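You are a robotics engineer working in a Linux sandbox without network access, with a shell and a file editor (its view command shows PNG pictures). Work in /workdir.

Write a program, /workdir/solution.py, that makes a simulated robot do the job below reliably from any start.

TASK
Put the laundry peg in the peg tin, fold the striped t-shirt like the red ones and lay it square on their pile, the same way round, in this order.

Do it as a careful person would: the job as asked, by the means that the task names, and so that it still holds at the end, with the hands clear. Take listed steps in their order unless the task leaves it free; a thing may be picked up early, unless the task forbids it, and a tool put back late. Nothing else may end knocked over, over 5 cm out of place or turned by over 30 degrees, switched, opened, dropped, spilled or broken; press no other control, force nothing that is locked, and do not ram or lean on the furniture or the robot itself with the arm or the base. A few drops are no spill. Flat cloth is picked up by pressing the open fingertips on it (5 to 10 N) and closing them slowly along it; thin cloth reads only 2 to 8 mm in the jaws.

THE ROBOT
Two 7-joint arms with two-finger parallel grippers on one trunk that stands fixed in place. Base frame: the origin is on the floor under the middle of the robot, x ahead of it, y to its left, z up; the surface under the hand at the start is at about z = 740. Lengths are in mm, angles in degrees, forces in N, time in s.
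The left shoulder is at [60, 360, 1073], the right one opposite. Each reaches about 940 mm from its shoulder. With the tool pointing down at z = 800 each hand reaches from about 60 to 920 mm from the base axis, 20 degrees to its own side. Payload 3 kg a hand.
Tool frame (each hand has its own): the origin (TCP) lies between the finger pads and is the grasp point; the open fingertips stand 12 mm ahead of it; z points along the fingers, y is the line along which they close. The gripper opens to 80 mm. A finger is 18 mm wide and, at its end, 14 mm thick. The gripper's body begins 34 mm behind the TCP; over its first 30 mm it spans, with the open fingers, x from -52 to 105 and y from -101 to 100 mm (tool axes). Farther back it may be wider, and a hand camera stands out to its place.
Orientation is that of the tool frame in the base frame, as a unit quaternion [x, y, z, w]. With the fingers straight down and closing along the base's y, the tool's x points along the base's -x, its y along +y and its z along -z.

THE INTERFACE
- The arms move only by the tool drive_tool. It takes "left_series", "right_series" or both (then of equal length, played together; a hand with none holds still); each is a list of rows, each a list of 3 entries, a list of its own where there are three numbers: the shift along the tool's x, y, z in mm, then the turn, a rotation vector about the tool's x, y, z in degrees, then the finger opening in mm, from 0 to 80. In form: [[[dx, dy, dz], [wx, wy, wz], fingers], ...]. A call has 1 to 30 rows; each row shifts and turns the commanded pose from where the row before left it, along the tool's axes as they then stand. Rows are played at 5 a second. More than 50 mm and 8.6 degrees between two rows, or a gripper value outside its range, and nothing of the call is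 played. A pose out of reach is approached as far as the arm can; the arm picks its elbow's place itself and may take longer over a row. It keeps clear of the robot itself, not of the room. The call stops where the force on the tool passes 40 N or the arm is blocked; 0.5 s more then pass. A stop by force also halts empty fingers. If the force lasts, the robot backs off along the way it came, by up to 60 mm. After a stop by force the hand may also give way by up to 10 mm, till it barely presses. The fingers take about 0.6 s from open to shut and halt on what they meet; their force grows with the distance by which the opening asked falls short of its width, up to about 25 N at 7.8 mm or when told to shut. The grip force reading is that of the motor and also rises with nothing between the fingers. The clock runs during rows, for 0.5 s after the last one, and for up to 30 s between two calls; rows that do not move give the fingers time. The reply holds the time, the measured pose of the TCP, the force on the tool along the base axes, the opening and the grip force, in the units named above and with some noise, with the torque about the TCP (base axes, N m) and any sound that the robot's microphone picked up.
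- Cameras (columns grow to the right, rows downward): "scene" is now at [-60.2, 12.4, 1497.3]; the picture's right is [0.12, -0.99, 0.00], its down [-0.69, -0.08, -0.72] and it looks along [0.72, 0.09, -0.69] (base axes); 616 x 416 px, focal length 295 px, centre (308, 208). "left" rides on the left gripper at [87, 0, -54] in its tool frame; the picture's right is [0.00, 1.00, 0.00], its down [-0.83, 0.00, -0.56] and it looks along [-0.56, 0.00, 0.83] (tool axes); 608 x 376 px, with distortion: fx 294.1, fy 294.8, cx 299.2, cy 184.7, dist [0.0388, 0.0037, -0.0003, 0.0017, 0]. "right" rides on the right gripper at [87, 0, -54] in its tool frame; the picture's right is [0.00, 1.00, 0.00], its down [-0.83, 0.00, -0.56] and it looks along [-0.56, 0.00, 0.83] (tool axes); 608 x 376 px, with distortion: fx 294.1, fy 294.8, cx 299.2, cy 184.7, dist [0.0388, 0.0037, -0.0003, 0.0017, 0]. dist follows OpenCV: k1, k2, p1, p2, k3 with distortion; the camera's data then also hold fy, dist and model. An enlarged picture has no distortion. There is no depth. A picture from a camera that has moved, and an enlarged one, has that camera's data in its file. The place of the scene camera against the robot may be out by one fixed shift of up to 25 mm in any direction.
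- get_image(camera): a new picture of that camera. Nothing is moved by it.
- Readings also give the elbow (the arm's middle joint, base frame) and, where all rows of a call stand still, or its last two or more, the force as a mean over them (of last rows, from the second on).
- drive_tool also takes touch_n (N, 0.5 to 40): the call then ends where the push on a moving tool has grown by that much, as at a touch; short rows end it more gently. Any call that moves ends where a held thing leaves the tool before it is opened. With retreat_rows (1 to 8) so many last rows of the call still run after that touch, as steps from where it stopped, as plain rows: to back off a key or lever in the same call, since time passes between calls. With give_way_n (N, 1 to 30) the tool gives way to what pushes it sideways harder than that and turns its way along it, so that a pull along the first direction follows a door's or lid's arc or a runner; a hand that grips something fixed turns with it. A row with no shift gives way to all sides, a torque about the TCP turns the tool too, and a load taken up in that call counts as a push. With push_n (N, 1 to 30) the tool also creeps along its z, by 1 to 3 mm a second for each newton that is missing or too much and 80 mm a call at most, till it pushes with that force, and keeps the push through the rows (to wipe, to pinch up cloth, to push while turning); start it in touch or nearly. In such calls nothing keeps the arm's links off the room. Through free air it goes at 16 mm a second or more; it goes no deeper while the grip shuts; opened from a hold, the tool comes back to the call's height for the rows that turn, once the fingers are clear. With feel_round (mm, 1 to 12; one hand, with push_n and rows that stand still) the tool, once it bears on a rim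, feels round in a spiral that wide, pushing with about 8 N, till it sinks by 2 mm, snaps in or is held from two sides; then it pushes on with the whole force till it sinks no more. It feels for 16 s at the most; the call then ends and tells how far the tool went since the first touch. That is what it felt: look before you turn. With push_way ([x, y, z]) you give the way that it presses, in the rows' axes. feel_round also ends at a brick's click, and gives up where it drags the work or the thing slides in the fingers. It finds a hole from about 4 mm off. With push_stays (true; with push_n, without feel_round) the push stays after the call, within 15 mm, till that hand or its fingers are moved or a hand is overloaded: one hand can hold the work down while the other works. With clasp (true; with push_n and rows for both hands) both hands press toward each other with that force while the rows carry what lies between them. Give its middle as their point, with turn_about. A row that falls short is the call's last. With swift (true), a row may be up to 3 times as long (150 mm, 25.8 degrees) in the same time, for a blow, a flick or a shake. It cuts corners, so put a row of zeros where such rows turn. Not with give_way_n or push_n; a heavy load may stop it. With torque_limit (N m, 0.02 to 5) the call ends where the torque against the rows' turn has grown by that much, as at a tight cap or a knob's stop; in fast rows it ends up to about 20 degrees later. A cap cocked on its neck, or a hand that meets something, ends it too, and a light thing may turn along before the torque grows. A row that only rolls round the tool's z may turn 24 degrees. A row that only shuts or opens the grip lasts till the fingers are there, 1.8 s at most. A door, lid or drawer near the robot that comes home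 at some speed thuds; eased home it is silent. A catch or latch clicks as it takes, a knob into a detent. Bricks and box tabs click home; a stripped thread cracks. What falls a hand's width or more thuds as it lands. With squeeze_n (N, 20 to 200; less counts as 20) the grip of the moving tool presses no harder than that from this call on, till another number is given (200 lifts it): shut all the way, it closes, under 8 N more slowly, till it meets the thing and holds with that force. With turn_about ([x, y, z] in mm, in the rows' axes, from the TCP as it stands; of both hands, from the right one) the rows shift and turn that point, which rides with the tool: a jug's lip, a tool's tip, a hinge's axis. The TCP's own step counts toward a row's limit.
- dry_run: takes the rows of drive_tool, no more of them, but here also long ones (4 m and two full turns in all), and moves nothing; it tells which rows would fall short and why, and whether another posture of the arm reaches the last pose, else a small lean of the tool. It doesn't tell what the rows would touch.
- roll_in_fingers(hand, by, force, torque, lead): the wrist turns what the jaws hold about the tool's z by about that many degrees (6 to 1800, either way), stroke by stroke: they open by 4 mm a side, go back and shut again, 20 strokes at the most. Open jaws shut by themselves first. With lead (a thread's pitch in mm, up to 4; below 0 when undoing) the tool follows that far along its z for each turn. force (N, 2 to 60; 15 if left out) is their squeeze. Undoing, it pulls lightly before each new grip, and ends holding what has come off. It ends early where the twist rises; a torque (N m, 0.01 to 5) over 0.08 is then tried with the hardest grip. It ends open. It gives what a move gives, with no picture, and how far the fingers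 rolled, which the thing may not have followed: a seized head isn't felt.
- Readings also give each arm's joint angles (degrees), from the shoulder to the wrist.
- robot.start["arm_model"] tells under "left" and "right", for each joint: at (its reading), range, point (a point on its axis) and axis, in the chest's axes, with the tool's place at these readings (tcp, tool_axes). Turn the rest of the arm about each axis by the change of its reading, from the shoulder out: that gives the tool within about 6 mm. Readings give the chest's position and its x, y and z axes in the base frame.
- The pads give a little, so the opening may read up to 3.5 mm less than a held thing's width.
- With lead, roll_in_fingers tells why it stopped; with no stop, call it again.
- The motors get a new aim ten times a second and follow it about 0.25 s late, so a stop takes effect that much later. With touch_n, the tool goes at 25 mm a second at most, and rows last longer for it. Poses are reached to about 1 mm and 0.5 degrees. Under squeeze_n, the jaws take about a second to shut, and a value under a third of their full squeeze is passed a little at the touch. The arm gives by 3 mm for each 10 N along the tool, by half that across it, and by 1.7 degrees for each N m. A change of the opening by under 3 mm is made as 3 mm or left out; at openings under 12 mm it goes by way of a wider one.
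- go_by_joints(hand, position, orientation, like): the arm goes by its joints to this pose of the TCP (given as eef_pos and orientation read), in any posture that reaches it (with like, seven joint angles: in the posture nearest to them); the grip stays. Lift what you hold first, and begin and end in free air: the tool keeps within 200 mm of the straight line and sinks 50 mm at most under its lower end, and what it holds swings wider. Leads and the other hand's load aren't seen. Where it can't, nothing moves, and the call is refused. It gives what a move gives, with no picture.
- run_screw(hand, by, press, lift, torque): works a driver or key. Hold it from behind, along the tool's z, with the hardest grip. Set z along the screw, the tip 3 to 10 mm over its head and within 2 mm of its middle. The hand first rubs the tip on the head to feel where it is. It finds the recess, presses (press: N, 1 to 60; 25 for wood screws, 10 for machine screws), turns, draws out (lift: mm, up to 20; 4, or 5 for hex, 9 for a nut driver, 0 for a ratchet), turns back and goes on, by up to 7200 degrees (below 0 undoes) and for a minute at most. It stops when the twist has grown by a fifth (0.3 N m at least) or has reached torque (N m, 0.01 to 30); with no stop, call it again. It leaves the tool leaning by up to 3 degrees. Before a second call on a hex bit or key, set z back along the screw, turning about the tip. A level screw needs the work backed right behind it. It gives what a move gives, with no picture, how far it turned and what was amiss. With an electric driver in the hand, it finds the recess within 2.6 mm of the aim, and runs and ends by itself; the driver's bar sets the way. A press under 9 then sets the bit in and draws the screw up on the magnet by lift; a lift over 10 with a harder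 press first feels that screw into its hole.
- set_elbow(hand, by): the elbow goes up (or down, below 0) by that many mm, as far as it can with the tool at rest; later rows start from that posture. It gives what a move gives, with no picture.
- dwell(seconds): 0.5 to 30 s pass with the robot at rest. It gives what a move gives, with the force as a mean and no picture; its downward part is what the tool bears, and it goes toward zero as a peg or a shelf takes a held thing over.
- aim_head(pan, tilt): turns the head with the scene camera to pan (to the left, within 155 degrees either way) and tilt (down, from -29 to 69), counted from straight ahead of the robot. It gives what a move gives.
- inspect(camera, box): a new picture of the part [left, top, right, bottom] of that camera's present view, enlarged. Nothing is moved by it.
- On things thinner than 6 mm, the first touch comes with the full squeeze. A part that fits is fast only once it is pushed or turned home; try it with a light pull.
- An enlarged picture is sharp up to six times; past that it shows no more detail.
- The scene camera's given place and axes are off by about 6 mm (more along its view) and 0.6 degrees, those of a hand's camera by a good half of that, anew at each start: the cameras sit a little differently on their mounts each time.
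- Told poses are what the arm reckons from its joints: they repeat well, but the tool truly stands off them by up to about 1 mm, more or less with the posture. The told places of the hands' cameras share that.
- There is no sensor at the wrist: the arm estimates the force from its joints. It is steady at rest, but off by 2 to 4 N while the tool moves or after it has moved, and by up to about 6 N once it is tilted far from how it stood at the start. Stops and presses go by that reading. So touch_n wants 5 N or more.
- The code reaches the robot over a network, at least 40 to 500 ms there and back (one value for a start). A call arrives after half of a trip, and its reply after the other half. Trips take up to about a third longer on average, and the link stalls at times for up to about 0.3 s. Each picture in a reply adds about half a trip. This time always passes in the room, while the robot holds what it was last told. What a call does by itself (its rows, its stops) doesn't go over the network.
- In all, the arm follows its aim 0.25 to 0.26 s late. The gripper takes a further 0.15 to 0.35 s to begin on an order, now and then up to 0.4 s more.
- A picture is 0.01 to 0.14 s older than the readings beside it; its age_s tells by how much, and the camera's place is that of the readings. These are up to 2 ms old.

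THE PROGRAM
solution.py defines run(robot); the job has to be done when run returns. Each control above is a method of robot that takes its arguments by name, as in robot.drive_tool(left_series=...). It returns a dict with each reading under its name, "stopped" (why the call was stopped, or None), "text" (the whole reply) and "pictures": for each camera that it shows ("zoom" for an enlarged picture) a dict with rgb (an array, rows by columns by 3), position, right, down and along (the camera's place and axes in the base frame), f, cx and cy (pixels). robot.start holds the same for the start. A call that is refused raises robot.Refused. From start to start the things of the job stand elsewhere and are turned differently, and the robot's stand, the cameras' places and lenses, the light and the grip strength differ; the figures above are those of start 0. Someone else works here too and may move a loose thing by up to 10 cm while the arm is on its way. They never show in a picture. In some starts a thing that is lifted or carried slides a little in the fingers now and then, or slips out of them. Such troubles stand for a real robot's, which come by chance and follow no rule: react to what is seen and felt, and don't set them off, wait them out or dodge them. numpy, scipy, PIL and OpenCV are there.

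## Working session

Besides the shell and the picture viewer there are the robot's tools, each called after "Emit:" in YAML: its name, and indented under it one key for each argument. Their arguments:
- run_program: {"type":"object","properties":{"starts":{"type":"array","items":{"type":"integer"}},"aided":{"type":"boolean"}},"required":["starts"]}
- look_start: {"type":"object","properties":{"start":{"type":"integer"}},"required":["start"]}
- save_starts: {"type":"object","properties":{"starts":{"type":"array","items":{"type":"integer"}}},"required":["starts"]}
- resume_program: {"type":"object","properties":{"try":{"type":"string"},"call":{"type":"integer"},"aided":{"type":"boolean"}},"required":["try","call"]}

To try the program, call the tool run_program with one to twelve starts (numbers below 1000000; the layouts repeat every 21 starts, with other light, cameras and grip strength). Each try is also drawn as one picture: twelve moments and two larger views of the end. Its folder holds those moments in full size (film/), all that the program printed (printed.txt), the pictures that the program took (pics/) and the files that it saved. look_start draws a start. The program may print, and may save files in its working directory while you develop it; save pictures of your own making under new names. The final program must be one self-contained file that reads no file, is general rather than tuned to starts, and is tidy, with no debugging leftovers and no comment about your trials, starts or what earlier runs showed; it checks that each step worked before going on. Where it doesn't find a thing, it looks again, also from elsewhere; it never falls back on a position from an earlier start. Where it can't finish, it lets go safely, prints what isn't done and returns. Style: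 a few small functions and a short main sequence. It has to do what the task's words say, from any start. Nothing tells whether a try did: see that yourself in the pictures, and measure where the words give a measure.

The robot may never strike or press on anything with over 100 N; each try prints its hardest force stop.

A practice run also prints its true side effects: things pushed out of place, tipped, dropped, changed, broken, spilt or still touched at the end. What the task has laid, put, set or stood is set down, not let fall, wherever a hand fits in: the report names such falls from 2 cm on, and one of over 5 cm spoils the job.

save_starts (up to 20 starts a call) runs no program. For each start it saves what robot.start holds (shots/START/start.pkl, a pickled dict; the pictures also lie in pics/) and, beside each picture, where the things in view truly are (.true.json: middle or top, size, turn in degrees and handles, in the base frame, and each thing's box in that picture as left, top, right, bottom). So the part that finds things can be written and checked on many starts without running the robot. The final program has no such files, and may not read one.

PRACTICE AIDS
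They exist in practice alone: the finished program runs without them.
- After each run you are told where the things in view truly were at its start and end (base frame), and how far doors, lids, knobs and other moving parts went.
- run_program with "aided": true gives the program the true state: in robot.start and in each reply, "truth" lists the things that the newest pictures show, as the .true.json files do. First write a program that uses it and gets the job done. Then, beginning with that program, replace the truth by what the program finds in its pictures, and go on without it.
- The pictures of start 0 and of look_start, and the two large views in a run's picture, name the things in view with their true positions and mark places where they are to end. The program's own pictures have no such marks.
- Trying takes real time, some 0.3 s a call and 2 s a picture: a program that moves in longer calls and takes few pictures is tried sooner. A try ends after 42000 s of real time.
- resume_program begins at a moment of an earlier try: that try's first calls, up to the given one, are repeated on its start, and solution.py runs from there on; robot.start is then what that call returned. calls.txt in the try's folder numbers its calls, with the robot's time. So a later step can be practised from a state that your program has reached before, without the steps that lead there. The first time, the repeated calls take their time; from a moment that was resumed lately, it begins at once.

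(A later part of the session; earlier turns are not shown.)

```bash
cd /workdir && cat src/a_head.py src/b_see.py
```

```text
"""Put the peg in the tin, then fold the striped t-shirt and lay it on the pile of red ones.

Lengths are in mm and angles in degrees, in the robot's base frame. Places on the shirt are
given as (u, v): u across from its centre line, v from the hem toward the collar.
"""
from collections import namedtuple

import cv2
import numpy as np
from scipy.spatial.transform import Rotation

TABLE = 740.0                      # height of the table top
TIPS = 12.0                        # the fingertips stand this far ahead of the TCP
SIDE = {'left': 1, 'right': -1}
OTHER = {'left': 'right', 'right': 'left'}
CAMERA = np.array([87.0, 0.0, -54.0])
HALF_OUTLINE = [(0, 0), (160, 0), (158, 258), (203, 250), (247, 328), (147, 397), (55, 440), (0, 428)]
OUTLINE = np.array(HALF_OUTLINE + [(-u, v) for u, v in HALF_OUTLINE[-2:0:-1]], float)
YOKE = 325.0                       # the shirt is plain from here to the collar


class Trouble(Exception):
    """A step did not work."""


def unit(v):
    return np.asarray(v, float) / (np.linalg.norm(v) + 1e-9)


def heading(v):
    return np.degrees(np.arctan2(v[1], v[0]))


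def way(angle):
    return np.array([np.cos(np.radians(angle)), np.sin(np.radians(angle))])


def wrap(angle, period=360):
    return (angle + period / 2) % period - period / 2


# ---------------------------------------------------------------- seeing

def project(picture, points):
    d = np.asarray(points, float) - picture['position']
    depth = np.maximum(d @ picture['along'], 1.0)
    x, y = d @ picture['right'] / depth, d @ picture['down'] / depth
    if 'dist' in picture:
        k1, k2, p1, p2, _ = picture['dist']
        r2 = x * x + y * y
        gain = 1 + k1 * r2 + k2 * r2 * r2
        x, y = (x * gain + 2 * p1 * x * y + p2 * (r2 + 2 * x * x),
                y * gain + p1 * (r2 + 2 * y * y) + 2 * p2 * x * y)
    return picture['cx'] + picture['f'] * x, picture['cy'] + picture.get('fy', picture['f']) * y


def disc(size):
    return cv2.getStructuringElement(cv2.MORPH_ELLIPSE, (size, size))


def morph(mask, how, size):
    return cv2.morphologyEx(mask.astype(np.uint8), how, disc(size)) > 0


def blur(image, sigma):
    return cv2.GaussianBlur(image.astype(np.float32), (0, 0), sigma)


class View:
    """A picture redrawn on a level plane (or on an upright one, with x as the height), and its colours."""

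    def __init__(self, picture, low, high, level, res=2.0, upright=False):
        self.low, self.res, self.level, self.eye = np.array(low, float), res, level, np.array(picture['position'])
        self.x, self.y = np.meshgrid(np.arange(low[0], high[0], res), np.arange(low[1], high[1], res), indexing='ij')
        plane = [self.x, self.y, np.full_like(self.x, level)]
        col, row = project(picture, np.stack(plane[::-1] if upright else plane, -1))
        rows, cols = picture['rgb'].shape[:2]
        self.seen = (col > 1) & (col < cols - 2) & (row > 1) & (row < rows - 2)
        if 'dist' in picture:
            self.seen &= (row < 258) | (np.abs(col - 300) < 70)       # the open fingers hide the rest
        self.rgb = cv2.remap(picture['rgb'], col.astype(np.float32), row.astype(np.float32), cv2.INTER_LINEAR)
        bright = np.log(blur(self.rgb, 1.2 / res) + 4)
        red, blue = bright[..., 0] - bright[..., 1], bright[..., 2] - bright[..., 1]
        wood = self.seen & (blue < -0.3) & (red < 0.33)
        if wood.sum() < 200:
            raise Trouble('the table is not in view')
        red, blue = red - np.median(red[wood]), blue - np.median(blue[wood])
        self.light = bright[..., 1]
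        self.table = self.seen & (blue < 0.12) & (np.abs(red) < 0.12)
        self.top = self.seen if upright else self.seen & self.hull(morph(self.table, cv2.MORPH_OPEN, self.size(24)))
        self.cloth = self.top & (blue > 0.29) & (red < 0.06) & (red > -0.42)
        self.red = self.top & (blue > 0.2) & (red > 0.3)
        self.blue = self.top & (blue > 0.5) & (red < -0.42)
        self.beige = self.top & (blue > 0.14) & (blue < 0.42) & (red > -0.07) & (red < 0.13)

    def hull(self, mask):
        corners = [cv2.findNonZero(blob.astype(np.uint8)) for blob in self.blobs(mask, 6000)]
        if not corners:
            raise Trouble('the table is not in view')
        return cv2.fillConvexPoly(np.zeros(mask.shape, np.uint8), cv2.convexHull(np.vstack(corners)), 1) > 0

    def points(self, mask):
        return np.stack([self.x[mask], self.y[mask]], -1)

    def pixels(self, points):
        return (np.asarray(points) - self.low) / self.res

    def at(self, image, points):
        index = np.clip(np.rint(self.pixels(points)).astype(int), 0, np.array(image.shape[:2]) - 1)
        return image[index[..., 0], index[..., 1]]

    def footprint(self, mask, below):
        """What is left of a thick thing's mask without its sides, which reach this far below the view's level."""
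        gain = (self.eye[2] - self.level) / (self.eye[2] - self.level + below)
        return mask & self.at(mask, self.eye[:2] + gain * (np.stack([self.x, self.y], -1) - self.eye[:2]))

    def size(self, mm):
        return int(mm / self.res) // 2 * 2 + 1

    def blobs(self, mask, least):
        """The mask's connected parts of at least this area, the largest first, with their holes filled."""
        contours, _ = cv2.findContours(mask.astype(np.uint8), cv2.RETR_EXTERNAL, cv2.CHAIN_APPROX_SIMPLE)
        contours = sorted(contours, key=cv2.contourArea, reverse=True)
        return [cv2.drawContours(np.zeros(mask.shape, np.uint8), [c], -1, 1, -1) > 0
                for c in contours if cv2.contourArea(c) * self.res ** 2 >= least]

    def shirt(self, allowed=True):
        mask = self.cloth & allowed & ~morph(self.blue, cv2.MORPH_DILATE, self.size(8))
        mask = morph(morph(mask, cv2.MORPH_CLOSE, self.size(6)), cv2.MORPH_OPEN, self.size(10))
        stripes = np.abs(self.stripes(mask)) > 0.5
        found = [b for b in self.blobs(mask, 1500) if (b & stripes).sum() > 0.15 * b.sum()]
        if not found:
            raise Trouble('the striped t-shirt is not in view')
        return found[0]

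    def stripes(self, mask):
        """Per pixel a complex number: 0 on plain cloth, else of size 1 at twice the heading across the stripes."""
        inner = morph(mask, cv2.MORPH_ERODE, self.size(10))
        along_x, along_y = np.gradient(blur(self.light, 2 / self.res), self.res)
        twice = inner * (along_x + 1j * along_y) ** 2
        sigma = 9 / self.res
        mean = (blur(twice.real, sigma) + 1j * blur(twice.imag, sigma)) / (blur(inner, sigma) + 0.05)
        return mask * mean / np.maximum(np.abs(mean), 0.0008)


Box = namedtuple('Box', 'centre length width angle')


def box_round(points):
    """The smallest rectangle round the points; angle is the heading of its long side."""
    centre, (a, b), angle = cv2.minAreaRect(points.astype(np.float32))
    return Box(np.array(centre), max(a, b), min(a, b), wrap(angle if a >= b else angle + 90, 180))


def find_peg(view):
    others = morph(view.cloth & ~view.beige, cv2.MORPH_OPEN, view.size(14)) | view.red | view.blue
    mask = view.beige & ~morph(others, cv2.MORPH_DILATE, view.size(8))
    mask = morph(morph(mask, cv2.MORPH_CLOSE, view.size(7)), cv2.MORPH_OPEN, view.size(7))
    for blob in view.blobs(mask, 400):
        box = box_round(view.points(blob))
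        rim = morph(blob, cv2.MORPH_DILATE, view.size(24)) & ~morph(blob, cv2.MORPH_DILATE, view.size(10))
        if 55 < box.length < 115 and box.width < 42 and view.table[rim & view.top].mean() > 0.5:
            return box
    return None


def find_box(view, mask, length, width):
    """The patch of this colour that has about this size."""
    for blob in view.blobs(morph(mask, cv2.MORPH_CLOSE, view.size(8)), 0.5 * length * width):
        box = box_round(view.points(blob))
        if box.length < length + 90 and box.width < width + 90:
            return box
    return None


def find_edge(view):
    """How far ahead the table begins."""
    return float(np.percentile([view.x[column.argmax(), 0] for column in view.top.T if column.any()], 30))


class Lie:
    """How the flat shirt lies: where its hem's middle is and which way its collar points."""

    def __init__(self, origin, angle):
        self.origin, self.angle = np.array(origin, float), angle
        self.axes = np.array([way(angle - 90), way(angle)])
        self.far = 1.0 if self.axes[0, 0] > 0 else -1.0       # the sign of u on the side away from the robot

    def place(self, own):
        return self.origin + np.asarray(own, float) @ self.axes

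    def own(self, points):
        return (np.asarray(points) - self.origin) @ self.axes.T


def along_outline(corners, step=6.0):
    """Points along a chain of corners, and the unit normals there."""
    points, normals = [], []
    for a, b in zip(corners, corners[1:]):
        a, b = np.array(a, float), np.array(b, float)
        for share in np.arange(step / 2, np.linalg.norm(b - a), step):
            points.append(a + share * unit(b - a))
            normals.append(unit([b[1] - a[1], a[0] - b[0]]))
    return np.array(points), np.array(normals)


def rim_of(view, mask):
    """The mask's outline, where it is really seen against something else."""
    hidden = morph(~view.top, cv2.MORPH_DILATE, 5)
    return mask & ~morph(mask, cv2.MORPH_ERODE, 3) & ~hidden


def distance_to(view, mask):
    return cv2.distanceTransform((~mask).astype(np.uint8), cv2.DIST_L2, 3) * view.res


def fit_shirt(view, mask):
    """Lay the shirt's pattern over what is seen: by outline, run of the stripes and plain yoke."""
    stripes = view.stripes(mask)
    strength = np.abs(stripes)
    near_rim = np.exp(-(distance_to(view, rim_of(view, mask)) / 9) ** 2)
    cell, size = 8.0, 160
    shrink = lambda a: np.fft.rfft2(cv2.resize(a.astype(np.float32), None, fx=view.res / cell, fy=view.res / cell,
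                                               interpolation=cv2.INTER_AREA), (size, size))
    seen = [shrink(a) for a in (mask, stripes.real, stripes.imag, mask * (1 - 2 * strength), near_rim)]
    edge_points = along_outline(np.vstack([OUTLINE, OUTLINE[:1]]), cell)[0]
    grid = np.stack(np.meshgrid(*[np.arange(size) - size // 2] * 2, indexing='ij'), -1) * cell
    best = (-np.inf, None)
    for angle in range(0, 360, 5):
        lie = Lie(-220 * way(angle), angle)
        whole, edge = np.zeros((2, size, size), np.float32)
        cv2.fillPoly(whole, [np.rint(lie.place(OUTLINE)[:, ::-1] / cell + size // 2).astype(np.int32)], 1)
        edge[tuple(np.rint(lie.place(edge_points) / cell + size // 2).astype(int).T)] = 1
        plain = whole * (lie.own(grid)[..., 1] > YOKE)
        whole, plain, edge = (np.fft.rfft2(np.fft.ifftshift(a)).conj() for a in (whole, plain, edge))
        cos, sin = way(2 * angle)
        score = np.fft.irfft2(1.5 * seen[0] * whole + (cos * seen[1] + sin * seen[2]) * (whole - plain)
                              + seen[3] * plain + 5 * seen[4] * edge)
        if score.max() > best[0]:
            middle = view.low + (np.array(np.unravel_index(score.argmax(), score.shape)) + 0.5) * cell
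            best = (score.max(), Lie(middle - 220 * way(angle), angle))
    return refine_fit(view.points(rim_of(view, mask)), best[1])


def refine_fit(rim, lie):
    model, normals = along_outline(np.vstack([OUTLINE, OUTLINE[:1]]))
    for spread in (14, 10, 7, 5, 5):
        gaps = lie.own(rim)[None] - model[:, None]
        gaps = gaps[np.arange(len(model)), (gaps ** 2).sum(-1).argmin(1)]
        weight = np.exp(-(gaps ** 2).sum(-1) / (4 * spread ** 2))
        lever = (model[:, 0] * normals[:, 1] - (model[:, 1] - 220) * normals[:, 0]) / 200
        rows = np.column_stack([normals, lever]) * weight[:, None]
        step = np.linalg.solve(rows.T @ rows + 0.5 * np.eye(3), rows.T @ (weight * (gaps * normals).sum(-1)))
        angle = lie.angle + np.degrees(step[2] / 200)
        lie = Lie(lie.place([step[0], 220 + step[1]]) - 220 * way(angle), angle)
    return lie


def share_seen(view, mask, lie, corners, within=13):
    """How much of this stretch of the far half's outline is where it should be."""
    points = lie.place(along_outline(corners)[0] * [lie.far, 1])
    return np.mean(view.at(distance_to(view, rim_of(view, mask)), points) < within)


def shows_heart(view, mask):
    return any(blob.sum() * view.res ** 2 < 2500 for blob in view.blobs(view.red & mask, 100))


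def farthest_tip(points, direction, inset=40):
    """A place to pinch just inside the corner that reaches farthest in this direction."""
    tip = points[np.argmax(points @ direction)]
    return points[np.linalg.norm(points - tip, axis=1) < inset].mean(0)
```

```bash
cd /workdir && cat src/c_move.py dev/x.py dev/names.py dev/wrap.py dev/build.sh
```

```text
# ---------------------------------------------------------------- moving

Aim = namedtuple('Aim', 'place turn opening', defaults=[None])


def shoulder(hand):
    return np.array([60.0, 360.0 * SIDE[hand], 1073.0])


def outward(hand, place):
    return heading(np.asarray(place)[:2] - shoulder(hand)[:2])


def upright(yaw, lean=0.0, toward=0.0):
    """Fingers down and closing across the heading yaw, then leant with their tips toward another heading."""
    tilt = Rotation.from_rotvec(lean * np.append(way(toward - 90), 0), degrees=True)
    return tilt * Rotation.from_euler('z', yaw, degrees=True) * Rotation.from_quat([0, 1, 0, 0])


def stretch(hand, aim):
    """How far the wrist is from the shoulder; the arm is straight at about 715."""
    fingers = aim.turn.apply([0, 0, 1])
    d = aim.place - 207 * fingers - shoulder(hand)
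    return np.hypot(d @ fingers, np.linalg.norm(d - (d @ fingers) * fingers) - 88)


def first_in_reach(hand, aims, limit):
    aims = list(aims)
    return next((a for a in aims if stretch(hand, a) < limit), None) or min(aims, key=lambda a: stretch(hand, a))


def in_air(hand, place, yaw, opening=None, most=75):
    """The hand at this place, leaning outward no more than the reach asks for."""
    place = np.array(place, float)
    return first_in_reach(hand, (Aim(place, upright(yaw, lean, outward(hand, place)), opening)
                                 for lean in range(0, most + 1, 3)), 690)


def on_table(hand, spot, yaw):
    """The hand with both fingertips level on the table: it turns off the yaw asked if it has to lean."""
    place, out = np.append(spot, TABLE + TIPS), outward(hand, spot)
    offs = [np.clip(wrap(yaw - out), -limit, limit) for limit in range(180, -1, -10)]
    return first_in_reach(hand, (Aim(place, upright(out + off, lean, out)) for off in offs for lean in range(0, 21, 2)
                                 if lean * abs(np.sin(np.radians(off))) <= 4), 704)


def reaches(hand, spot, yaw=0.0):
    return stretch(hand, on_table(hand, spot, yaw)) < 712


def raised(aim, by, opening=None):
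    return Aim(aim.place + [0, 0, by], aim.turn, opening)


def looking_at(hand, spot, height, yaw=0.0):
    """The hand with its camera this high over the table and looking down at the spot."""
    def aim(lean):
        turn = upright(yaw, -lean, yaw)
        ray = turn.apply([-0.40, 0, 0.92])
        return Aim(np.append(spot, TABLE) + ray * height / ray[2] - turn.apply(CAMERA), turn, 80)
    return first_in_reach(hand, map(aim, np.arange(min(15, (height - 170) / 20), -31, -3)), 690)


class Arms:
    def __init__(self, robot):
        self.robot, self.readings = robot, dict(robot.start)
        self.opening = {hand: 80.0 for hand in SIDE}

    def call(self, control, **arguments):
        reply = getattr(self.robot, control)(**arguments)
        self.readings.update(reply)
        return reply

    def now(self, hand):
        return Aim(np.array(self.readings[hand + '_eef_pos']), Rotation.from_quat(self.readings[hand + '_orientation']))

    def width(self, hand):
        return self.readings[hand + '_width']

    def holds(self, hand):
        return self.opening[hand] == 0 and self.width(hand) > 0.3

    def move(self, paths, step=47.0, rest=0, **options):
        """Take the hands together through their aims. Returns whether a touch that was asked for ended it."""
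        paths = {hand: [path] if isinstance(path, Aim) else path for hand, path in paths.items()}
        at, rows = {hand: self.now(hand) for hand in paths}, {hand: [] for hand in paths}
        swing = 17.0 if step > 50 else 8.4
        for leg in range(max(map(len, paths.values()))):
            to = {hand: path[min(leg, len(path) - 1)] for hand, path in paths.items()}
            shift = {hand: to[hand].place - at[hand].place for hand in paths}
            turn = {hand: (at[hand].turn.inv() * to[hand].turn).as_rotvec(degrees=True) for hand in paths}
            count = int(max(max(np.linalg.norm(shift[h]) / step, np.linalg.norm(turn[h]) / swing) for h in paths)) + 1
            for hand in paths:
                if to[hand].opening is not None:
                    self.opening[hand] = float(to[hand].opening)
                for row in range(count):
                    axes = at[hand].turn * Rotation.from_rotvec(turn[hand] * row / count, degrees=True)
                    rows[hand].append([axes.inv().apply(shift[hand] / count).tolist(),
                                       (turn[hand] / count).tolist(), self.opening[hand]])
            at = to
        for hand in paths:
            rows[hand] += [[[0, 0, 0], [0, 0, 0], self.opening[hand]]] * rest
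        if step > 50:
            options['swift'] = True
        for first in range(0, len(rows[next(iter(rows))]), 30):
            stopped = self.call('drive_tool', **{h + '_series': r[first:first + 30] for h, r in rows.items()},
                                **options)['stopped']
            if stopped and 'touch_n' in options and 'asked' in stopped:
                return True
            if stopped:
                raise Trouble(stopped)
        return False

    def travel(self, paths):
        """A brisk move through free air."""
        self.move(paths, step=95.0, rest=1)

    def carry(self, paths, **options):
        """A move that checks that every hand that was shut still holds something afterwards."""
        touched = self.move(paths, **options)
        if any(self.opening[hand] == 0 and not self.holds(hand) for hand in paths):
            raise Trouble('it slipped out of the fingers')
        return touched

    def pinch(self, aims, opening, height=12):
        """Press the open fingertips on cloth that is about this high at most, and shut them along it."""
        self.travel({hand: raised(aim, height + 60, opening) for hand, aim in aims.items()})
        self.move({hand: raised(aim, height) for hand, aim in aims.items()}, step=35)
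        self.move({hand: self.now(hand) for hand in aims}, rest=2 + int(height / 5), push_n=7)
        pressed = {hand: raised(self.now(hand), -1.5 - height / 15) for hand in aims}
        self.carry({hand: [aim, raised(aim, 0, 0)] for hand, aim in pressed.items()}, rest=1)

    def picture(self, camera):
        return self.call('get_image', camera=camera)['pictures'][camera]

    def scene(self, corners):
        """The scene camera's enlarged picture of the room between these points."""
        camera = self.readings['pictures'].get('scene') or self.picture('scene')
        col, row = project(camera, corners)
        rows, cols = camera['rgb'].shape[:2]
        box = np.clip([col.min(), row.min(), col.max(), row.max()], 0, [cols, rows] * 2)
        return self.call('inspect', camera='scene', box=box.astype(int).tolist())['pictures']['zoom']


LIMIT = 330
TRACE_STEPS = '''put_peg_in_tin seek_peg pick_peg set_peg_down peg_in_tin bring_peg_to_tin move_shirt_off pinch_heap trail hold_two_corners hang_taut take_trailing_corner spread_out pinch_far_side lay_toward fold_side turn_over fold_sides fold_in_half find_pile lay_on_pile let_go'''
TRACE_VALUES = '''find_peg find_box find_edge fit_shirt share_seen shows_heart near_fold strip_of packet_of'''


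# ================= development logging =================
import os, time, pickle, functools, traceback
_LOG = open('log.txt', 'w'); _T0 = time.time(); _S = {'n': 0, 'calls': 0, 't': 0.0, 'truth': None, 'depth': 0}
START = int(os.getcwd().split('start')[-1].split('_')[0]) if 'start' in os.getcwd() else 0
class TimeUp(BaseException): pass
def _f(x):
    if isinstance(x, (Arms, Table, View)): return '.'
    if isinstance(x, Lie): return f'Lie({_f(x.origin)},{x.angle:.1f})'
    if isinstance(x, Aim): return f'Aim({_f(x.place)})'
    if isinstance(x, np.ndarray): return str(np.round(x.astype(float), 1).tolist()) if x.size < 9 else '[..]'
    if isinstance(x, (float, np.floating)): return f'{x:.2f}'
    if isinstance(x, (tuple, list)): return '(' + ','.join(map(_f, x)) + ')'
    if isinstance(x, dict): return '{' + ','.join(f'{k[0]}:{_f(v)}' for k, v in x.items()) + '}'
    return str(x)
def log(*a): print('  ' * _S['depth'] + ' '.join(map(_f, a)), file=_LOG, flush=True)
_call = Arms.call
def _logged_call(self, control, **kw):
    if _S['t'] > globals().get('LIMIT', 1e9): raise TimeUp()
    r = _call(self, control, **kw); _S['calls'] += 1; _S['t'] = r['time_s']
    if control in ('get_image', 'inspect'):
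        _S['truth'] = r.get('truth'); _S['pic'] = next(iter(r['pictures'].values()))
        for t in r.get('truth') or []:
            if t['name'].startswith('striped'): log('  truth', t['centre'], t.get('own_corners'), 'neck', t.get('neck'), 'open', t.get('lies_open'), 'top', t.get('top_z'))
    else:
        hs = [h for h in SIDE if h + '_series' in kw]
        log(f"#{_S['calls']} t{r['time_s']} r{time.time() - _T0:.0f}", *[k for k in kw if 'series' not in k], *[f"{h[0].upper()}{np.round(r[h + '_eef_pos']).astype(int).tolist()} F{np.round(r[h + '_contact_force']).astype(int).tolist()} w{r[h + '_width']} g{r[h + '_grasp_force']:.0f}" for h in hs], r['stopped'] or '')
    return r
Arms.call = _logged_call
_vinit = View.__init__
def _logged_view(self, picture, *a, **k):
    _S['n'] += 1; self.n = _S['n']; name = f"v{_S['n']:02d}_{_S.get('where', '')}"; self.name = name
    pickle.dump((picture, a, k, _S['truth']), open(name + '.pkl', 'wb')); log('  view', name)
    _vinit(self, picture, *a, **k)
    cv2.imwrite(name + '.png', self.rgb[::-1, ::-1, ::-1])
View.__init__ = _logged_view
def _traced(name, where=True):
    fn = globals()[name]
    @functools.wraps(fn)
    def g(*a, **k):
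        old = _S.get('where', '')
        if where: log('>', name, *a); _S['where'] = name; _S['depth'] += 1
        try: r = fn(*a, **k)
        except Trouble as e: log('! ', name, e); raise
        finally:
            if where: _S['depth'] -= 1; _S['where'] = old
        if r is not None: log('<', name, r)
        return r
    globals()[name] = g
for _n in TRACE_STEPS.split():
    if _n in globals(): _traced(_n)
for _n in TRACE_VALUES.split():
    if _n in globals(): _traced(_n, False)
_run = run
def run(robot):
    try: (globals().get('dev_run') or _run)(robot)
    except TimeUp: log('TIME UP'); print('TIME UP')
    except Exception: log(traceback.format_exc()); print(traceback.format_exc()[-600:])
    print('sim time', _S['t'])
#!/bin/bash
# usage: build.sh [final | extra.py]
cd /workdir
if [ "$1" = final ]; then cat src/[a-z]_*.py > solution.py; else cat src/[a-z]_*.py dev/names.py $1 dev/wrap.py > solution.py; fi
python3 -m py_compile solution.py
```

```bash
cd /workdir && cat src/d_job.py
```

```text
# ---------------------------------------------------------------- the table

class Table:
    """Where things are: the near edge, the tin, the pile and the free stretch between them."""

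    def __init__(self, arms):
        park(arms)
        view = survey(arms)
        self.tin, self.pile = find_box(view, view.blue, 125, 85), find_box(view, view.red, 229, 189)
        if self.tin is None or self.pile is None:
            raise Trouble('the tin or the pile is not in view')
        self.edge = find_edge(view) + 35
        self.middle = self.free_middle()
        self.edge = find_edge(look_down(arms, self))

    def free_middle(self):
        lean = np.radians(self.pile.angle)
        low = self.pile.centre[1] + 115 * abs(np.sin(lean)) + 95 * abs(np.cos(lean)) + 240
        high = self.tin.centre[1] - 45 - 240
        return float(np.clip(0, low, high)) if low < high else (low + high) / 2

    @property
    def near_hand(self):
        return 'left' if self.middle > 0 else 'right'


def park(arms):
    arms.travel({hand: in_air(hand, [380, 520 * SIDE[hand], 1100], 0, 80) for hand in SIDE})


def aside(table, hand, opening=80):
    return in_air(hand, [470, np.clip(table.middle + 450 * SIDE[hand], -520, 520), 1020], -45 * SIDE[hand], opening)


def survey(arms):
    picture = arms.scene([[x, y, TABLE] for x in (470, 1050) for y in (-760, 620)])
    return View(picture, (440, -800), (1080, 620), TABLE + 15, 2.5)


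def look_at(arms, hand, spot, height, level, yaw=0.0, half=(220, 240), others=None):
    arms.travel({hand: looking_at(hand, spot, height, yaw), **(others or {})})
    return View(arms.picture(hand), np.subtract(spot, half), np.add(spot, half), level, 2.0 if height > 260 else 1.5)


def look_down(arms, table):
    """The whole free stretch from above."""
    hand = table.near_hand
    return look_at(arms, hand, (table.edge + 170, table.middle + 20 * SIDE[hand]), 530, TABLE + 5, half=(270, 400),
                   others={OTHER[hand]: aside(table, OTHER[hand])})


def rise(arms, hands, by=110):
    """Let go and take the hands straight up."""
    arms.move({hand: [raised(arms.now(hand), 0, min(80, arms.width(hand) + 28)), raised(arms.now(hand), by)]
               for hand in hands})


def let_go(arms, table):
    """Bring whatever is still held down on the free stretch, and open."""
    held = [hand for hand in SIDE if arms.holds(hand)]
    free = [hand for hand in SIDE if hand not in held]
    if free:
        rise(arms, free, 60)
        arms.travel({hand: aside(table, hand) for hand in free})
    if held:
        apart = 110 * (len(held) - 1)
        spots = {hand: [table.edge + 140, table.middle + apart * SIDE[hand]] for hand in held}
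        heights = (max(900, arms.now(held[0]).place[2]), TABLE + 60)
        arms.move({hand: [in_air(hand, spots[hand] + [z], -60 * SIDE[hand]) for z in heights] for hand in held})
        rise(arms, held)


# ---------------------------------------------------------------- the peg

def along(hand, box):
    """The yaw at which the fingers close across the box's length."""
    out = outward(hand, box.centre)
    return out + wrap(box.angle - out, 180)


def seek_peg(arms, table):
    park(arms)
    peg = find_peg(survey(arms)) or find_peg(look_down(arms, table))
    return peg


def pick_peg(arms, table, hand, peg):
    for height in (290, 170):
        view = look_at(arms, hand, peg.centre, height, TABLE + 12, along(hand, peg),
                       others={OTHER[hand]: aside(table, OTHER[hand])})
        peg = find_peg(view)
        if peg is None:
            raise Trouble('the peg is not where it was')
    grasp = in_air(hand, np.append(peg.centre, TABLE + TIPS + 4), along(hand, peg), most=18)
    arms.move({hand: raised(grasp, 28, 46)})
    arms.move({hand: grasp}, touch_n=8)
    arms.carry({hand: [raised(arms.now(hand), 0, 0), raised(grasp, 30)]})


def set_peg_down(arms, hand, spot, floor, yaw):
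    aim = in_air(hand, np.append(spot, floor + TIPS + 4), yaw, most=9)
    arms.carry({hand: raised(aim, 40)})
    arms.carry({hand: aim}, touch_n=6)
    arms.move({hand: [raised(arms.now(hand), 0, arms.width(hand) + 14), raised(aim, 100)]})


def peg_in_tin(arms, table):
    view = look_at(arms, 'left', table.tin.centre, 220, TABLE + 14, along('left', table.tin))
    tin = find_box(view, view.blue, 125, 85)
    if tin is None:
        return False
    table.tin = tin
    inside = morph(view.hull(view.blue | (np.hypot(view.x - tin.centre[0], view.y - tin.centre[1]) < 45)),
                   cv2.MORPH_ERODE, view.size(12))
    return morph(inside & ~view.blue, cv2.MORPH_OPEN, view.size(6)).sum() * view.res ** 2 > 450


def bring_peg_to_tin(arms, table):
    hand = 'left'
    arms.carry({hand: raised(arms.now(hand), 90)})
    for height in (130, 60):
        yaw = along(hand, table.tin)
        arms.carry({hand: in_air(hand, np.append(table.tin.centre - 0.4 * height * way(yaw), TABLE + 50 + height), yaw)},
                   rest=1)
        view = View(arms.picture(hand), table.tin.centre - 220, table.tin.centre + 220, TABLE + 33, 1.5)
        table.tin = find_box(view, view.blue, 125, 85) or table.tin
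    set_peg_down(arms, hand, table.tin.centre, TABLE + 4, along(hand, table.tin))


def put_peg_in_tin(arms, table):
    for _ in range(7):
        try:
            peg = seek_peg(arms, table)
            if peg is None:
                if peg_in_tin(arms, table):
                    return
                move_shirt_off(arms, table)
            elif np.linalg.norm(peg.centre - shoulder('left')[:2]) < 775:
                pick_peg(arms, table, 'left', peg)
                bring_peg_to_tin(arms, table)
                if peg_in_tin(arms, table):
                    return
            else:
                pick_peg(arms, table, 'right', peg)
                spot = np.array([table.edge + 48, min(table.middle - 60, -40)])
                arms.carry({'right': [raised(arms.now('right'), 60), in_air('right', np.append(spot, 850), -60)]})
                set_peg_down(arms, 'right', spot, TABLE, -60)
        except Trouble as trouble:
            print('peg:', trouble)
            let_go(arms, table)
    raise Trouble('the peg is not in the tin')


def move_shirt_off(arms, table):
    """Draw the shirt aside, to see what lies under it."""
    hand, spot = pinch_heap(arms, table)
    away = [table.edge + 110, spot[1] + (150 if spot[1] < table.middle + 60 else -200)]
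    arms.carry({hand: [in_air(hand, place, 0) for place in (np.append(spot, 900), away + [900], away + [800])]})
    rise(arms, [hand])


# ---------------------------------------------------------------- opening the shirt

def facing(hand):
    """The yaw at which two hands hold a sheet between them, their cameras outward."""
    return -90.0 * SIDE[hand]


def pinch_heap(arms, table, view=None):
    hand = table.near_hand
    view = view or look_down(arms, table)
    mask = view.shirt()
    beyond = np.maximum(0, np.hypot(view.x - shoulder(hand)[0], view.y - shoulder(hand)[1]) - 775)
    spot = view.points(mask)[np.argmax((distance_to(view, ~mask) - 2 * beyond)[mask])]
    arms.pinch({hand: on_table(hand, spot, -45 * SIDE[hand])}, 60, height=40)
    return hand, spot


def trail(arms, table, hand):
    """Let the shirt hang from the hand, draw it out on the table, and find the corner that trails."""
    other, side, x = OTHER[hand], SIDE[hand], table.edge + 135
    places = [arms.now(hand).place + [0, 0, 130], [x, table.middle - 60 * side, 1300]]
    arms.carry({hand: [in_air(hand, place, facing(hand)) for place in places], other: aside(table, other)}, step=70)
    places = [[x, table.middle - 150 * side, 1270], [x, table.middle + 270 * side, 885]]
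    arms.carry({hand: [in_air(hand, place, facing(hand)) for place in places]})
    view = look_at(arms, other, (x, table.middle - 50 * side), 340, TABLE + 5, facing(other), half=(200, 290))
    tip = farthest_tip(view.points(view.shirt()), [0, -side])
    return tip, np.linalg.norm(tip - arms.now(hand).place[:2]) + 85


def hold_two_corners(arms, table, view):
    hand, _ = pinch_heap(arms, table, view)
    other = OTHER[hand]
    for turn in range(4):
        tip, length = trail(arms, table, hand)
        if turn > 0 and length > 420:
            return arms.pinch({other: on_table(other, tip, facing(other))}, 44)
        arms.move({hand: raised(arms.now(hand), -70), other: aside(table, other)})
        rise(arms, [hand], 50)
        arms.pinch({hand: on_table(hand, tip, facing(hand) / 2)}, 44)
    raise Trouble('the shirt does not hang free')


def sheet(table, x, z, span):
    return {hand: in_air(hand, [x, table.middle + SIDE[hand] * span / 2, z], facing(hand)) for hand in SIDE}


def span_of(arms):
    return np.linalg.norm(arms.now('left').place - arms.now('right').place)


def hang_taut(arms, table):
    """Lift the shirt with both hands and draw it taut. Returns the scene camera's view of it and its stripes."""
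    x, z, span = table.edge + 150, 1200, max(span_of(arms) - 10, 290)
    arms.carry({hand: [raised(arms.now(hand), 70), aim] for hand, aim in sheet(table, x, z, span).items()})
    arms.carry(sheet(table, x, z, 545), step=10, touch_n=5)
    span = span_of(arms) - 22
    arms.carry(sheet(table, x, z, span), rest=1)
    low, high = (TABLE, table.middle - span / 2 - 60), (z - 20, table.middle + span / 2 + 60)
    picture = arms.scene([[x, y, height] for height in (low[0], high[0] + 60) for y in (low[1], high[1])])
    view = View(picture, low, high, x, 2.5, upright=True)
    stripes = view.stripes(view.shirt())
    striped = view.blobs(np.abs(stripes) > 0.6, 3000)
    if not striped:
        raise Trouble('the shirt is not in view')
    return view.points(striped[0]), stripes[striped[0]].mean().real


def take_trailing_corner(arms, table, keeper, depth):
    """Lay the shirt's lowest part on the table, and move the other hand to the corner that trails."""
    hand, span = OTHER[keeper], span_of(arms)
    x = min(table.edge + depth + 15, 880)
    start, end = sheet(table, x - depth - 25, TABLE + depth + 25, span), sheet(table, x, 835, span)
    arms.carry({h: [start[h], end[h]] for h in SIDE})
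    rise(arms, [hand], 60)
    view = look_at(arms, hand, (table.edge + 110, table.middle), 360, TABLE + 5, facing(hand), half=(190, 300))
    mask = view.shirt(view.x < x - 60)
    striped = morph(np.abs(view.stripes(mask)) > 0.6, cv2.MORPH_OPEN, view.size(14))
    tip = farthest_tip(view.points(striped), [-1, 0.3 * SIDE[keeper]])
    tip[0] = max(tip[0], table.edge + 28)
    arms.pinch({hand: on_table(hand, tip, heading(arms.now(keeper).place[:2] - tip))}, 44)


def spread_out(arms, table, view):
    """From a heap to a sheet that lies across the table, held last by a hem corner and the sleeve on its side."""
    hold_two_corners(arms, table, view)
    sleeve = table.near_hand
    for _ in range(4):
        points, level = hang_taut(arms, table)
        if level < -0.3:
            span = span_of(arms)
            grips = {sleeve: (215, 215 + span / 2), OTHER[sleeve]: (130, 215 - span / 2)}
            lay_toward(arms, Lie((table.edge + 75, table.middle - 220 * SIDE[sleeve]), 90 * SIDE[sleeve]), grips)
            return rise(arms, SIDE)
        lowest = points[points[:, 0] < points[:, 0].min() + 50]
        sleeve = table.near_hand if level > 0.65 else 'right' if lowest[:, 1].mean() > table.middle else 'left'
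        take_trailing_corner(arms, table, sleeve, arms.now(sleeve).place[2] - points[:, 0].min())
    raise Trouble('the shirt does not open')


# ---------------------------------------------------------------- folding

HEM_GRIP, SLEEVE_GRIP = (138.0, 22.0), (182.0, 330.0)      # where the inner fingertips take hold
JAW = 34.0                                                 # the opening for taking an edge
FOLD = 90.0                                                # u of the side folds


def side_grips(lie):
    sleeve = 'left' if lie.axes[1, 1] > 0 else 'right'
    return {sleeve: SLEEVE_GRIP, OTHER[sleeve]: HEM_GRIP}


def pinch_far_side(arms, lie):
    grips = side_grips(lie)
    arms.pinch({hand: on_table(hand, lie.place([lie.far * (u + JAW / 2), v]), wrap(lie.angle, 180) % 180 - 90 + facing(hand))
                for hand, (u, v) in grips.items()}, JAW)
    return grips


def lay_toward(arms, lie, grips):
    """Hang the shirt far out and lay it down toward the robot, so that it comes to lie as given."""
    ends = {hand: lie.place([-lie.far * (u - 5), v]) for hand, (u, v) in grips.items()}
    x = min(60 + np.sqrt(895 ** 2 - (end[1] - shoulder(hand)[1]) ** 2) for hand, end in ends.items())
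    x = min(x, lie.origin[0] + 330)
    paths = {}
    for hand, (u, _) in grips.items():
        top = [x, ends[hand][1], TABLE + TIPS + 262 + u]
        start = arms.now(hand).place
        places = [[start[0] - 10, start[1], start[2] + 70]] if start[2] < 900 else []
        places += [top, top, (np.array(top) + np.append(ends[hand], 772)) / 2, np.append(ends[hand], 772)]
        paths[hand] = [in_air(hand, place, facing(hand)) for place in places]
    arms.carry(paths)


def fold_side(arms, lie, grips, sign, lines):
    """Carry the held side over its fold line, which lies at these u by the hem and by the collar, and let go."""
    paths, inward = {}, heading(-sign * lie.axes[0])
    for hand, (u, v) in grips.items():
        line = np.interp(v, [0, 440], lines)
        radius, yaw = u - line, wrap(lie.angle, 180) % 180 - 90 + facing(hand)
        path = [in_air(hand, np.append(lie.place([sign * (line + out * radius), v]), TABLE + TIPS + 12 + up * radius), yaw)
                for out, up in ((0.6, 0.6), (0, 0.8), (-0.6, 0.6))]
        end = np.append(lie.place([sign * (line - radius + 8), v]), TABLE + TIPS + 16)
        turn = upright(yaw, -12, inward)
        path += [Aim(end, turn), Aim(end, turn, 22), Aim(end + np.append(22 * way(inward), 4), turn),
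                 Aim(end + np.append(30 * way(inward), 100), turn)]
        paths[hand] = path
    arms.move(paths, step=35)


def turn_over(arms, table, lie, fold):
    """Take the far side and lay the shirt down on its other face; then fold the side that is held."""
    grips = pinch_far_side(arms, lie)
    side = np.sign(lie.axes[1, 1])
    goal = Lie((table.edge + (FOLD + 14 if fold else 75), table.middle - 220 * side), 90 * side)
    lay_toward(arms, goal, grips)
    if fold:
        fold_side(arms, goal, grips, -goal.far, (FOLD, FOLD))
    else:
        rise(arms, SIDE)


def far_side_open(view, mask, lie):
    parts = [(90, 0), (160, 0), (160, 80)], [(203, 250), (247, 328), (200, 360)]
    return abs(wrap(lie.angle - 90, 180)) < 40 and all(share_seen(view, mask, lie, part, 20) > 0.5 for part in parts)


def near_fold(view, mask, lie):
    """How far the folded near edge is from the centre line, by the hem and by the collar."""
    u, v = (lie.own(view.points(mask)) * [-lie.far, 1]).T
    rows = np.arange(20, 400, 20)
    edge = [u[np.abs(v - row) < 10].max(initial=0) for row in rows]
    line = np.polyfit(rows, edge, 1)
    return np.polyval(line, [0, 440]), np.abs(np.polyval(line, rows) - edge).max()


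def fold_sides(arms, table):
    folded = False
    for _ in range(9):
        view = look_down(arms, table)
        mask = view.shirt()
        lie = fit_shirt(view, mask)
        if not far_side_open(view, mask, lie):
            spread_out(arms, table, view)
            folded = False
            continue
        near, crooked = near_fold(view, mask, lie)
        if folded and crooked < 25 and np.abs(near - FOLD).max() < 35:
            return fold_side(arms, lie, pinch_far_side(arms, lie), lie.far, 2 * FOLD - near)
        folded = shows_heart(view, mask)
        turn_over(arms, table, lie, folded)
    raise Trouble('the shirt does not lie flat')


def strip_of(view, mask):
    """How the shirt lies with its sides folded, and its length."""
    box = box_round(view.points(mask))
    plain = view.points(morph(mask & (np.abs(view.stripes(mask)) < 0.5), cv2.MORPH_OPEN, view.size(12)))
    if not len(plain):
        raise Trouble('the collar is not in view')
    angle = box.angle + 180 * ((plain.mean(0) - box.centre) @ way(box.angle) < 0)
    return Lie(box.centre - box.length / 2 * way(angle), angle), box


def fold_in_half(arms, table):
    view = look_down(arms, table)
    lie, box = strip_of(view, view.shirt())
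    if box.length < 380 or box.width > 235:
        raise Trouble('the sides are not folded neatly')
    start, end = lie.place([0, 6]), lie.place([0, box.length - 42])
    hand = min(SIDE, key=lambda h: max(np.linalg.norm(p - shoulder(h)[:2]) for p in (start, end)))
    yaw = wrap(lie.angle + 90, 180)
    arms.pinch({hand: on_table(hand, start, yaw), }, JAW + 6, height=16)
    places = [np.append(start + share * (end - start), TABLE + TIPS + z) for share, z in HALF_PATH]
    arms.carry({hand: [in_air(hand, place, yaw, most=24) for place in places]}, step=35)
    over = np.append(lie.axes[1], 0)
    at = arms.now(hand)
    arms.move({hand: [raised(at, 0, 24), Aim(at.place + 25 * over + [0, 0, 4], at.turn),
                      Aim(at.place + 30 * over + [0, 0, 110], at.turn)]})
    return lie.angle


HALF_PATH = (0.08, 55), (0.3, 110), (0.6, 115), (0.88, 65), (1, 26)


# ---------------------------------------------------------------- stacking

def look_at_pile(arms, table, level):
    return look_at(arms, 'right', table.pile.centre, 400, level, half=(250, 270), others={'left': aside(table, 'left')})


def find_pile(arms, table):
    """The pile's top, with the heading of its collar end as the angle."""
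    view = look_at_pile(arms, table, TABLE + 34)
    box = find_box(view, view.footprint(view.red, 24), 229, 189)
    if box is None:
        raise Trouble('the pile is not in view')
    u, v = Lie(box.centre, box.angle).own(np.stack([view.x, view.y], -1)).transpose(2, 0, 1)
    dark = np.maximum(0, blur(view.light, 7) - blur(view.light, 1))
    collar = [dark[(np.abs(u) < 40) & (np.abs(sign * v - 58) < 24)].mean()
              + 0.02 * np.mean(~view.red[(np.abs(u) < 30) & (np.abs(sign * v - box.length / 2 + 8) < 5)])
              for sign in (1, -1)]
    return box._replace(angle=wrap(box.angle + 180 * (collar[1] > collar[0])))


def packet_of(view, mask, angle):
    """The middle of the folded shirt's crease, its collar's heading, its length and its width."""
    box = box_round(view.points(mask))
    angle += wrap(box.angle - angle, 90)
    own = Lie(box.centre, angle).own(view.points(mask))
    width, length = np.ptp(own, axis=0)
    return Box(box.centre, length, width, angle)


def lay_on_pile(arms, table, angle):
    hand = 'right'
    view = look_down(arms, table)
    packet = packet_of(view, view.shirt(), angle)
    if not (190 < packet.length < 275 and packet.width < 235):
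        raise Trouble('the shirt is not folded neatly')
    pile = table.pile = find_pile(arms, table)
    yaw = wrap(packet.angle + 90, 180)
    crease = packet.centre - (packet.length / 2 - 6) * way(packet.angle)
    arms.pinch({hand: on_table(hand, crease, yaw)}, 56, height=28)
    top, toward = TABLE + 42 + TIPS, way(pile.angle)
    new_yaw = yaw + wrap(pile.angle - packet.angle - 180)
    lift = [np.append(crease + 25 * way(packet.angle), TABLE + 110),
            np.append(crease + 110 * way(packet.angle), top + packet.length + 25)]
    end = pile.centre - (packet.length / 2 - 14) * toward
    lay = [np.append(pile.centre + 125 * toward, top + packet.length + 20),
           np.append(pile.centre + 110 * toward, top + packet.length - 15),
           np.append(end + 70 * toward, top + 110), np.append(end, top + 14)]
    arms.carry({hand: [in_air(hand, place, yaw) for place in lift] + [in_air(hand, place, new_yaw) for place in lay]},
               step=35)
    rise(arms, [hand])
    view = look_at_pile(arms, table, TABLE + 56)
    laid = packet_of(view, view.footprint(view.shirt(), 12), pile.angle)
    print('pile', pile, 'laid', laid)


def fold_and_stack(arms, table):
    for _ in range(ATTEMPTS):
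        try:
            fold_sides(arms, table)
            return lay_on_pile(arms, table, fold_in_half(arms, table))
        except Trouble as trouble:
            print('shirt:', trouble)
            let_go(arms, table)
    raise Trouble('the shirt is not folded on the pile')


ATTEMPTS = 4


def run(robot):
    arms = Arms(robot)
    try:
        table = Table(arms)
        put_peg_in_tin(arms, table)
        table.middle = table.free_middle()
        fold_and_stack(arms, table)
    except Trouble as trouble:
        print('Not done:', trouble)
    park(arms)
```

```bash
cd /workdir && dev/build.sh dev/x.py
```

```text
(no output)
```

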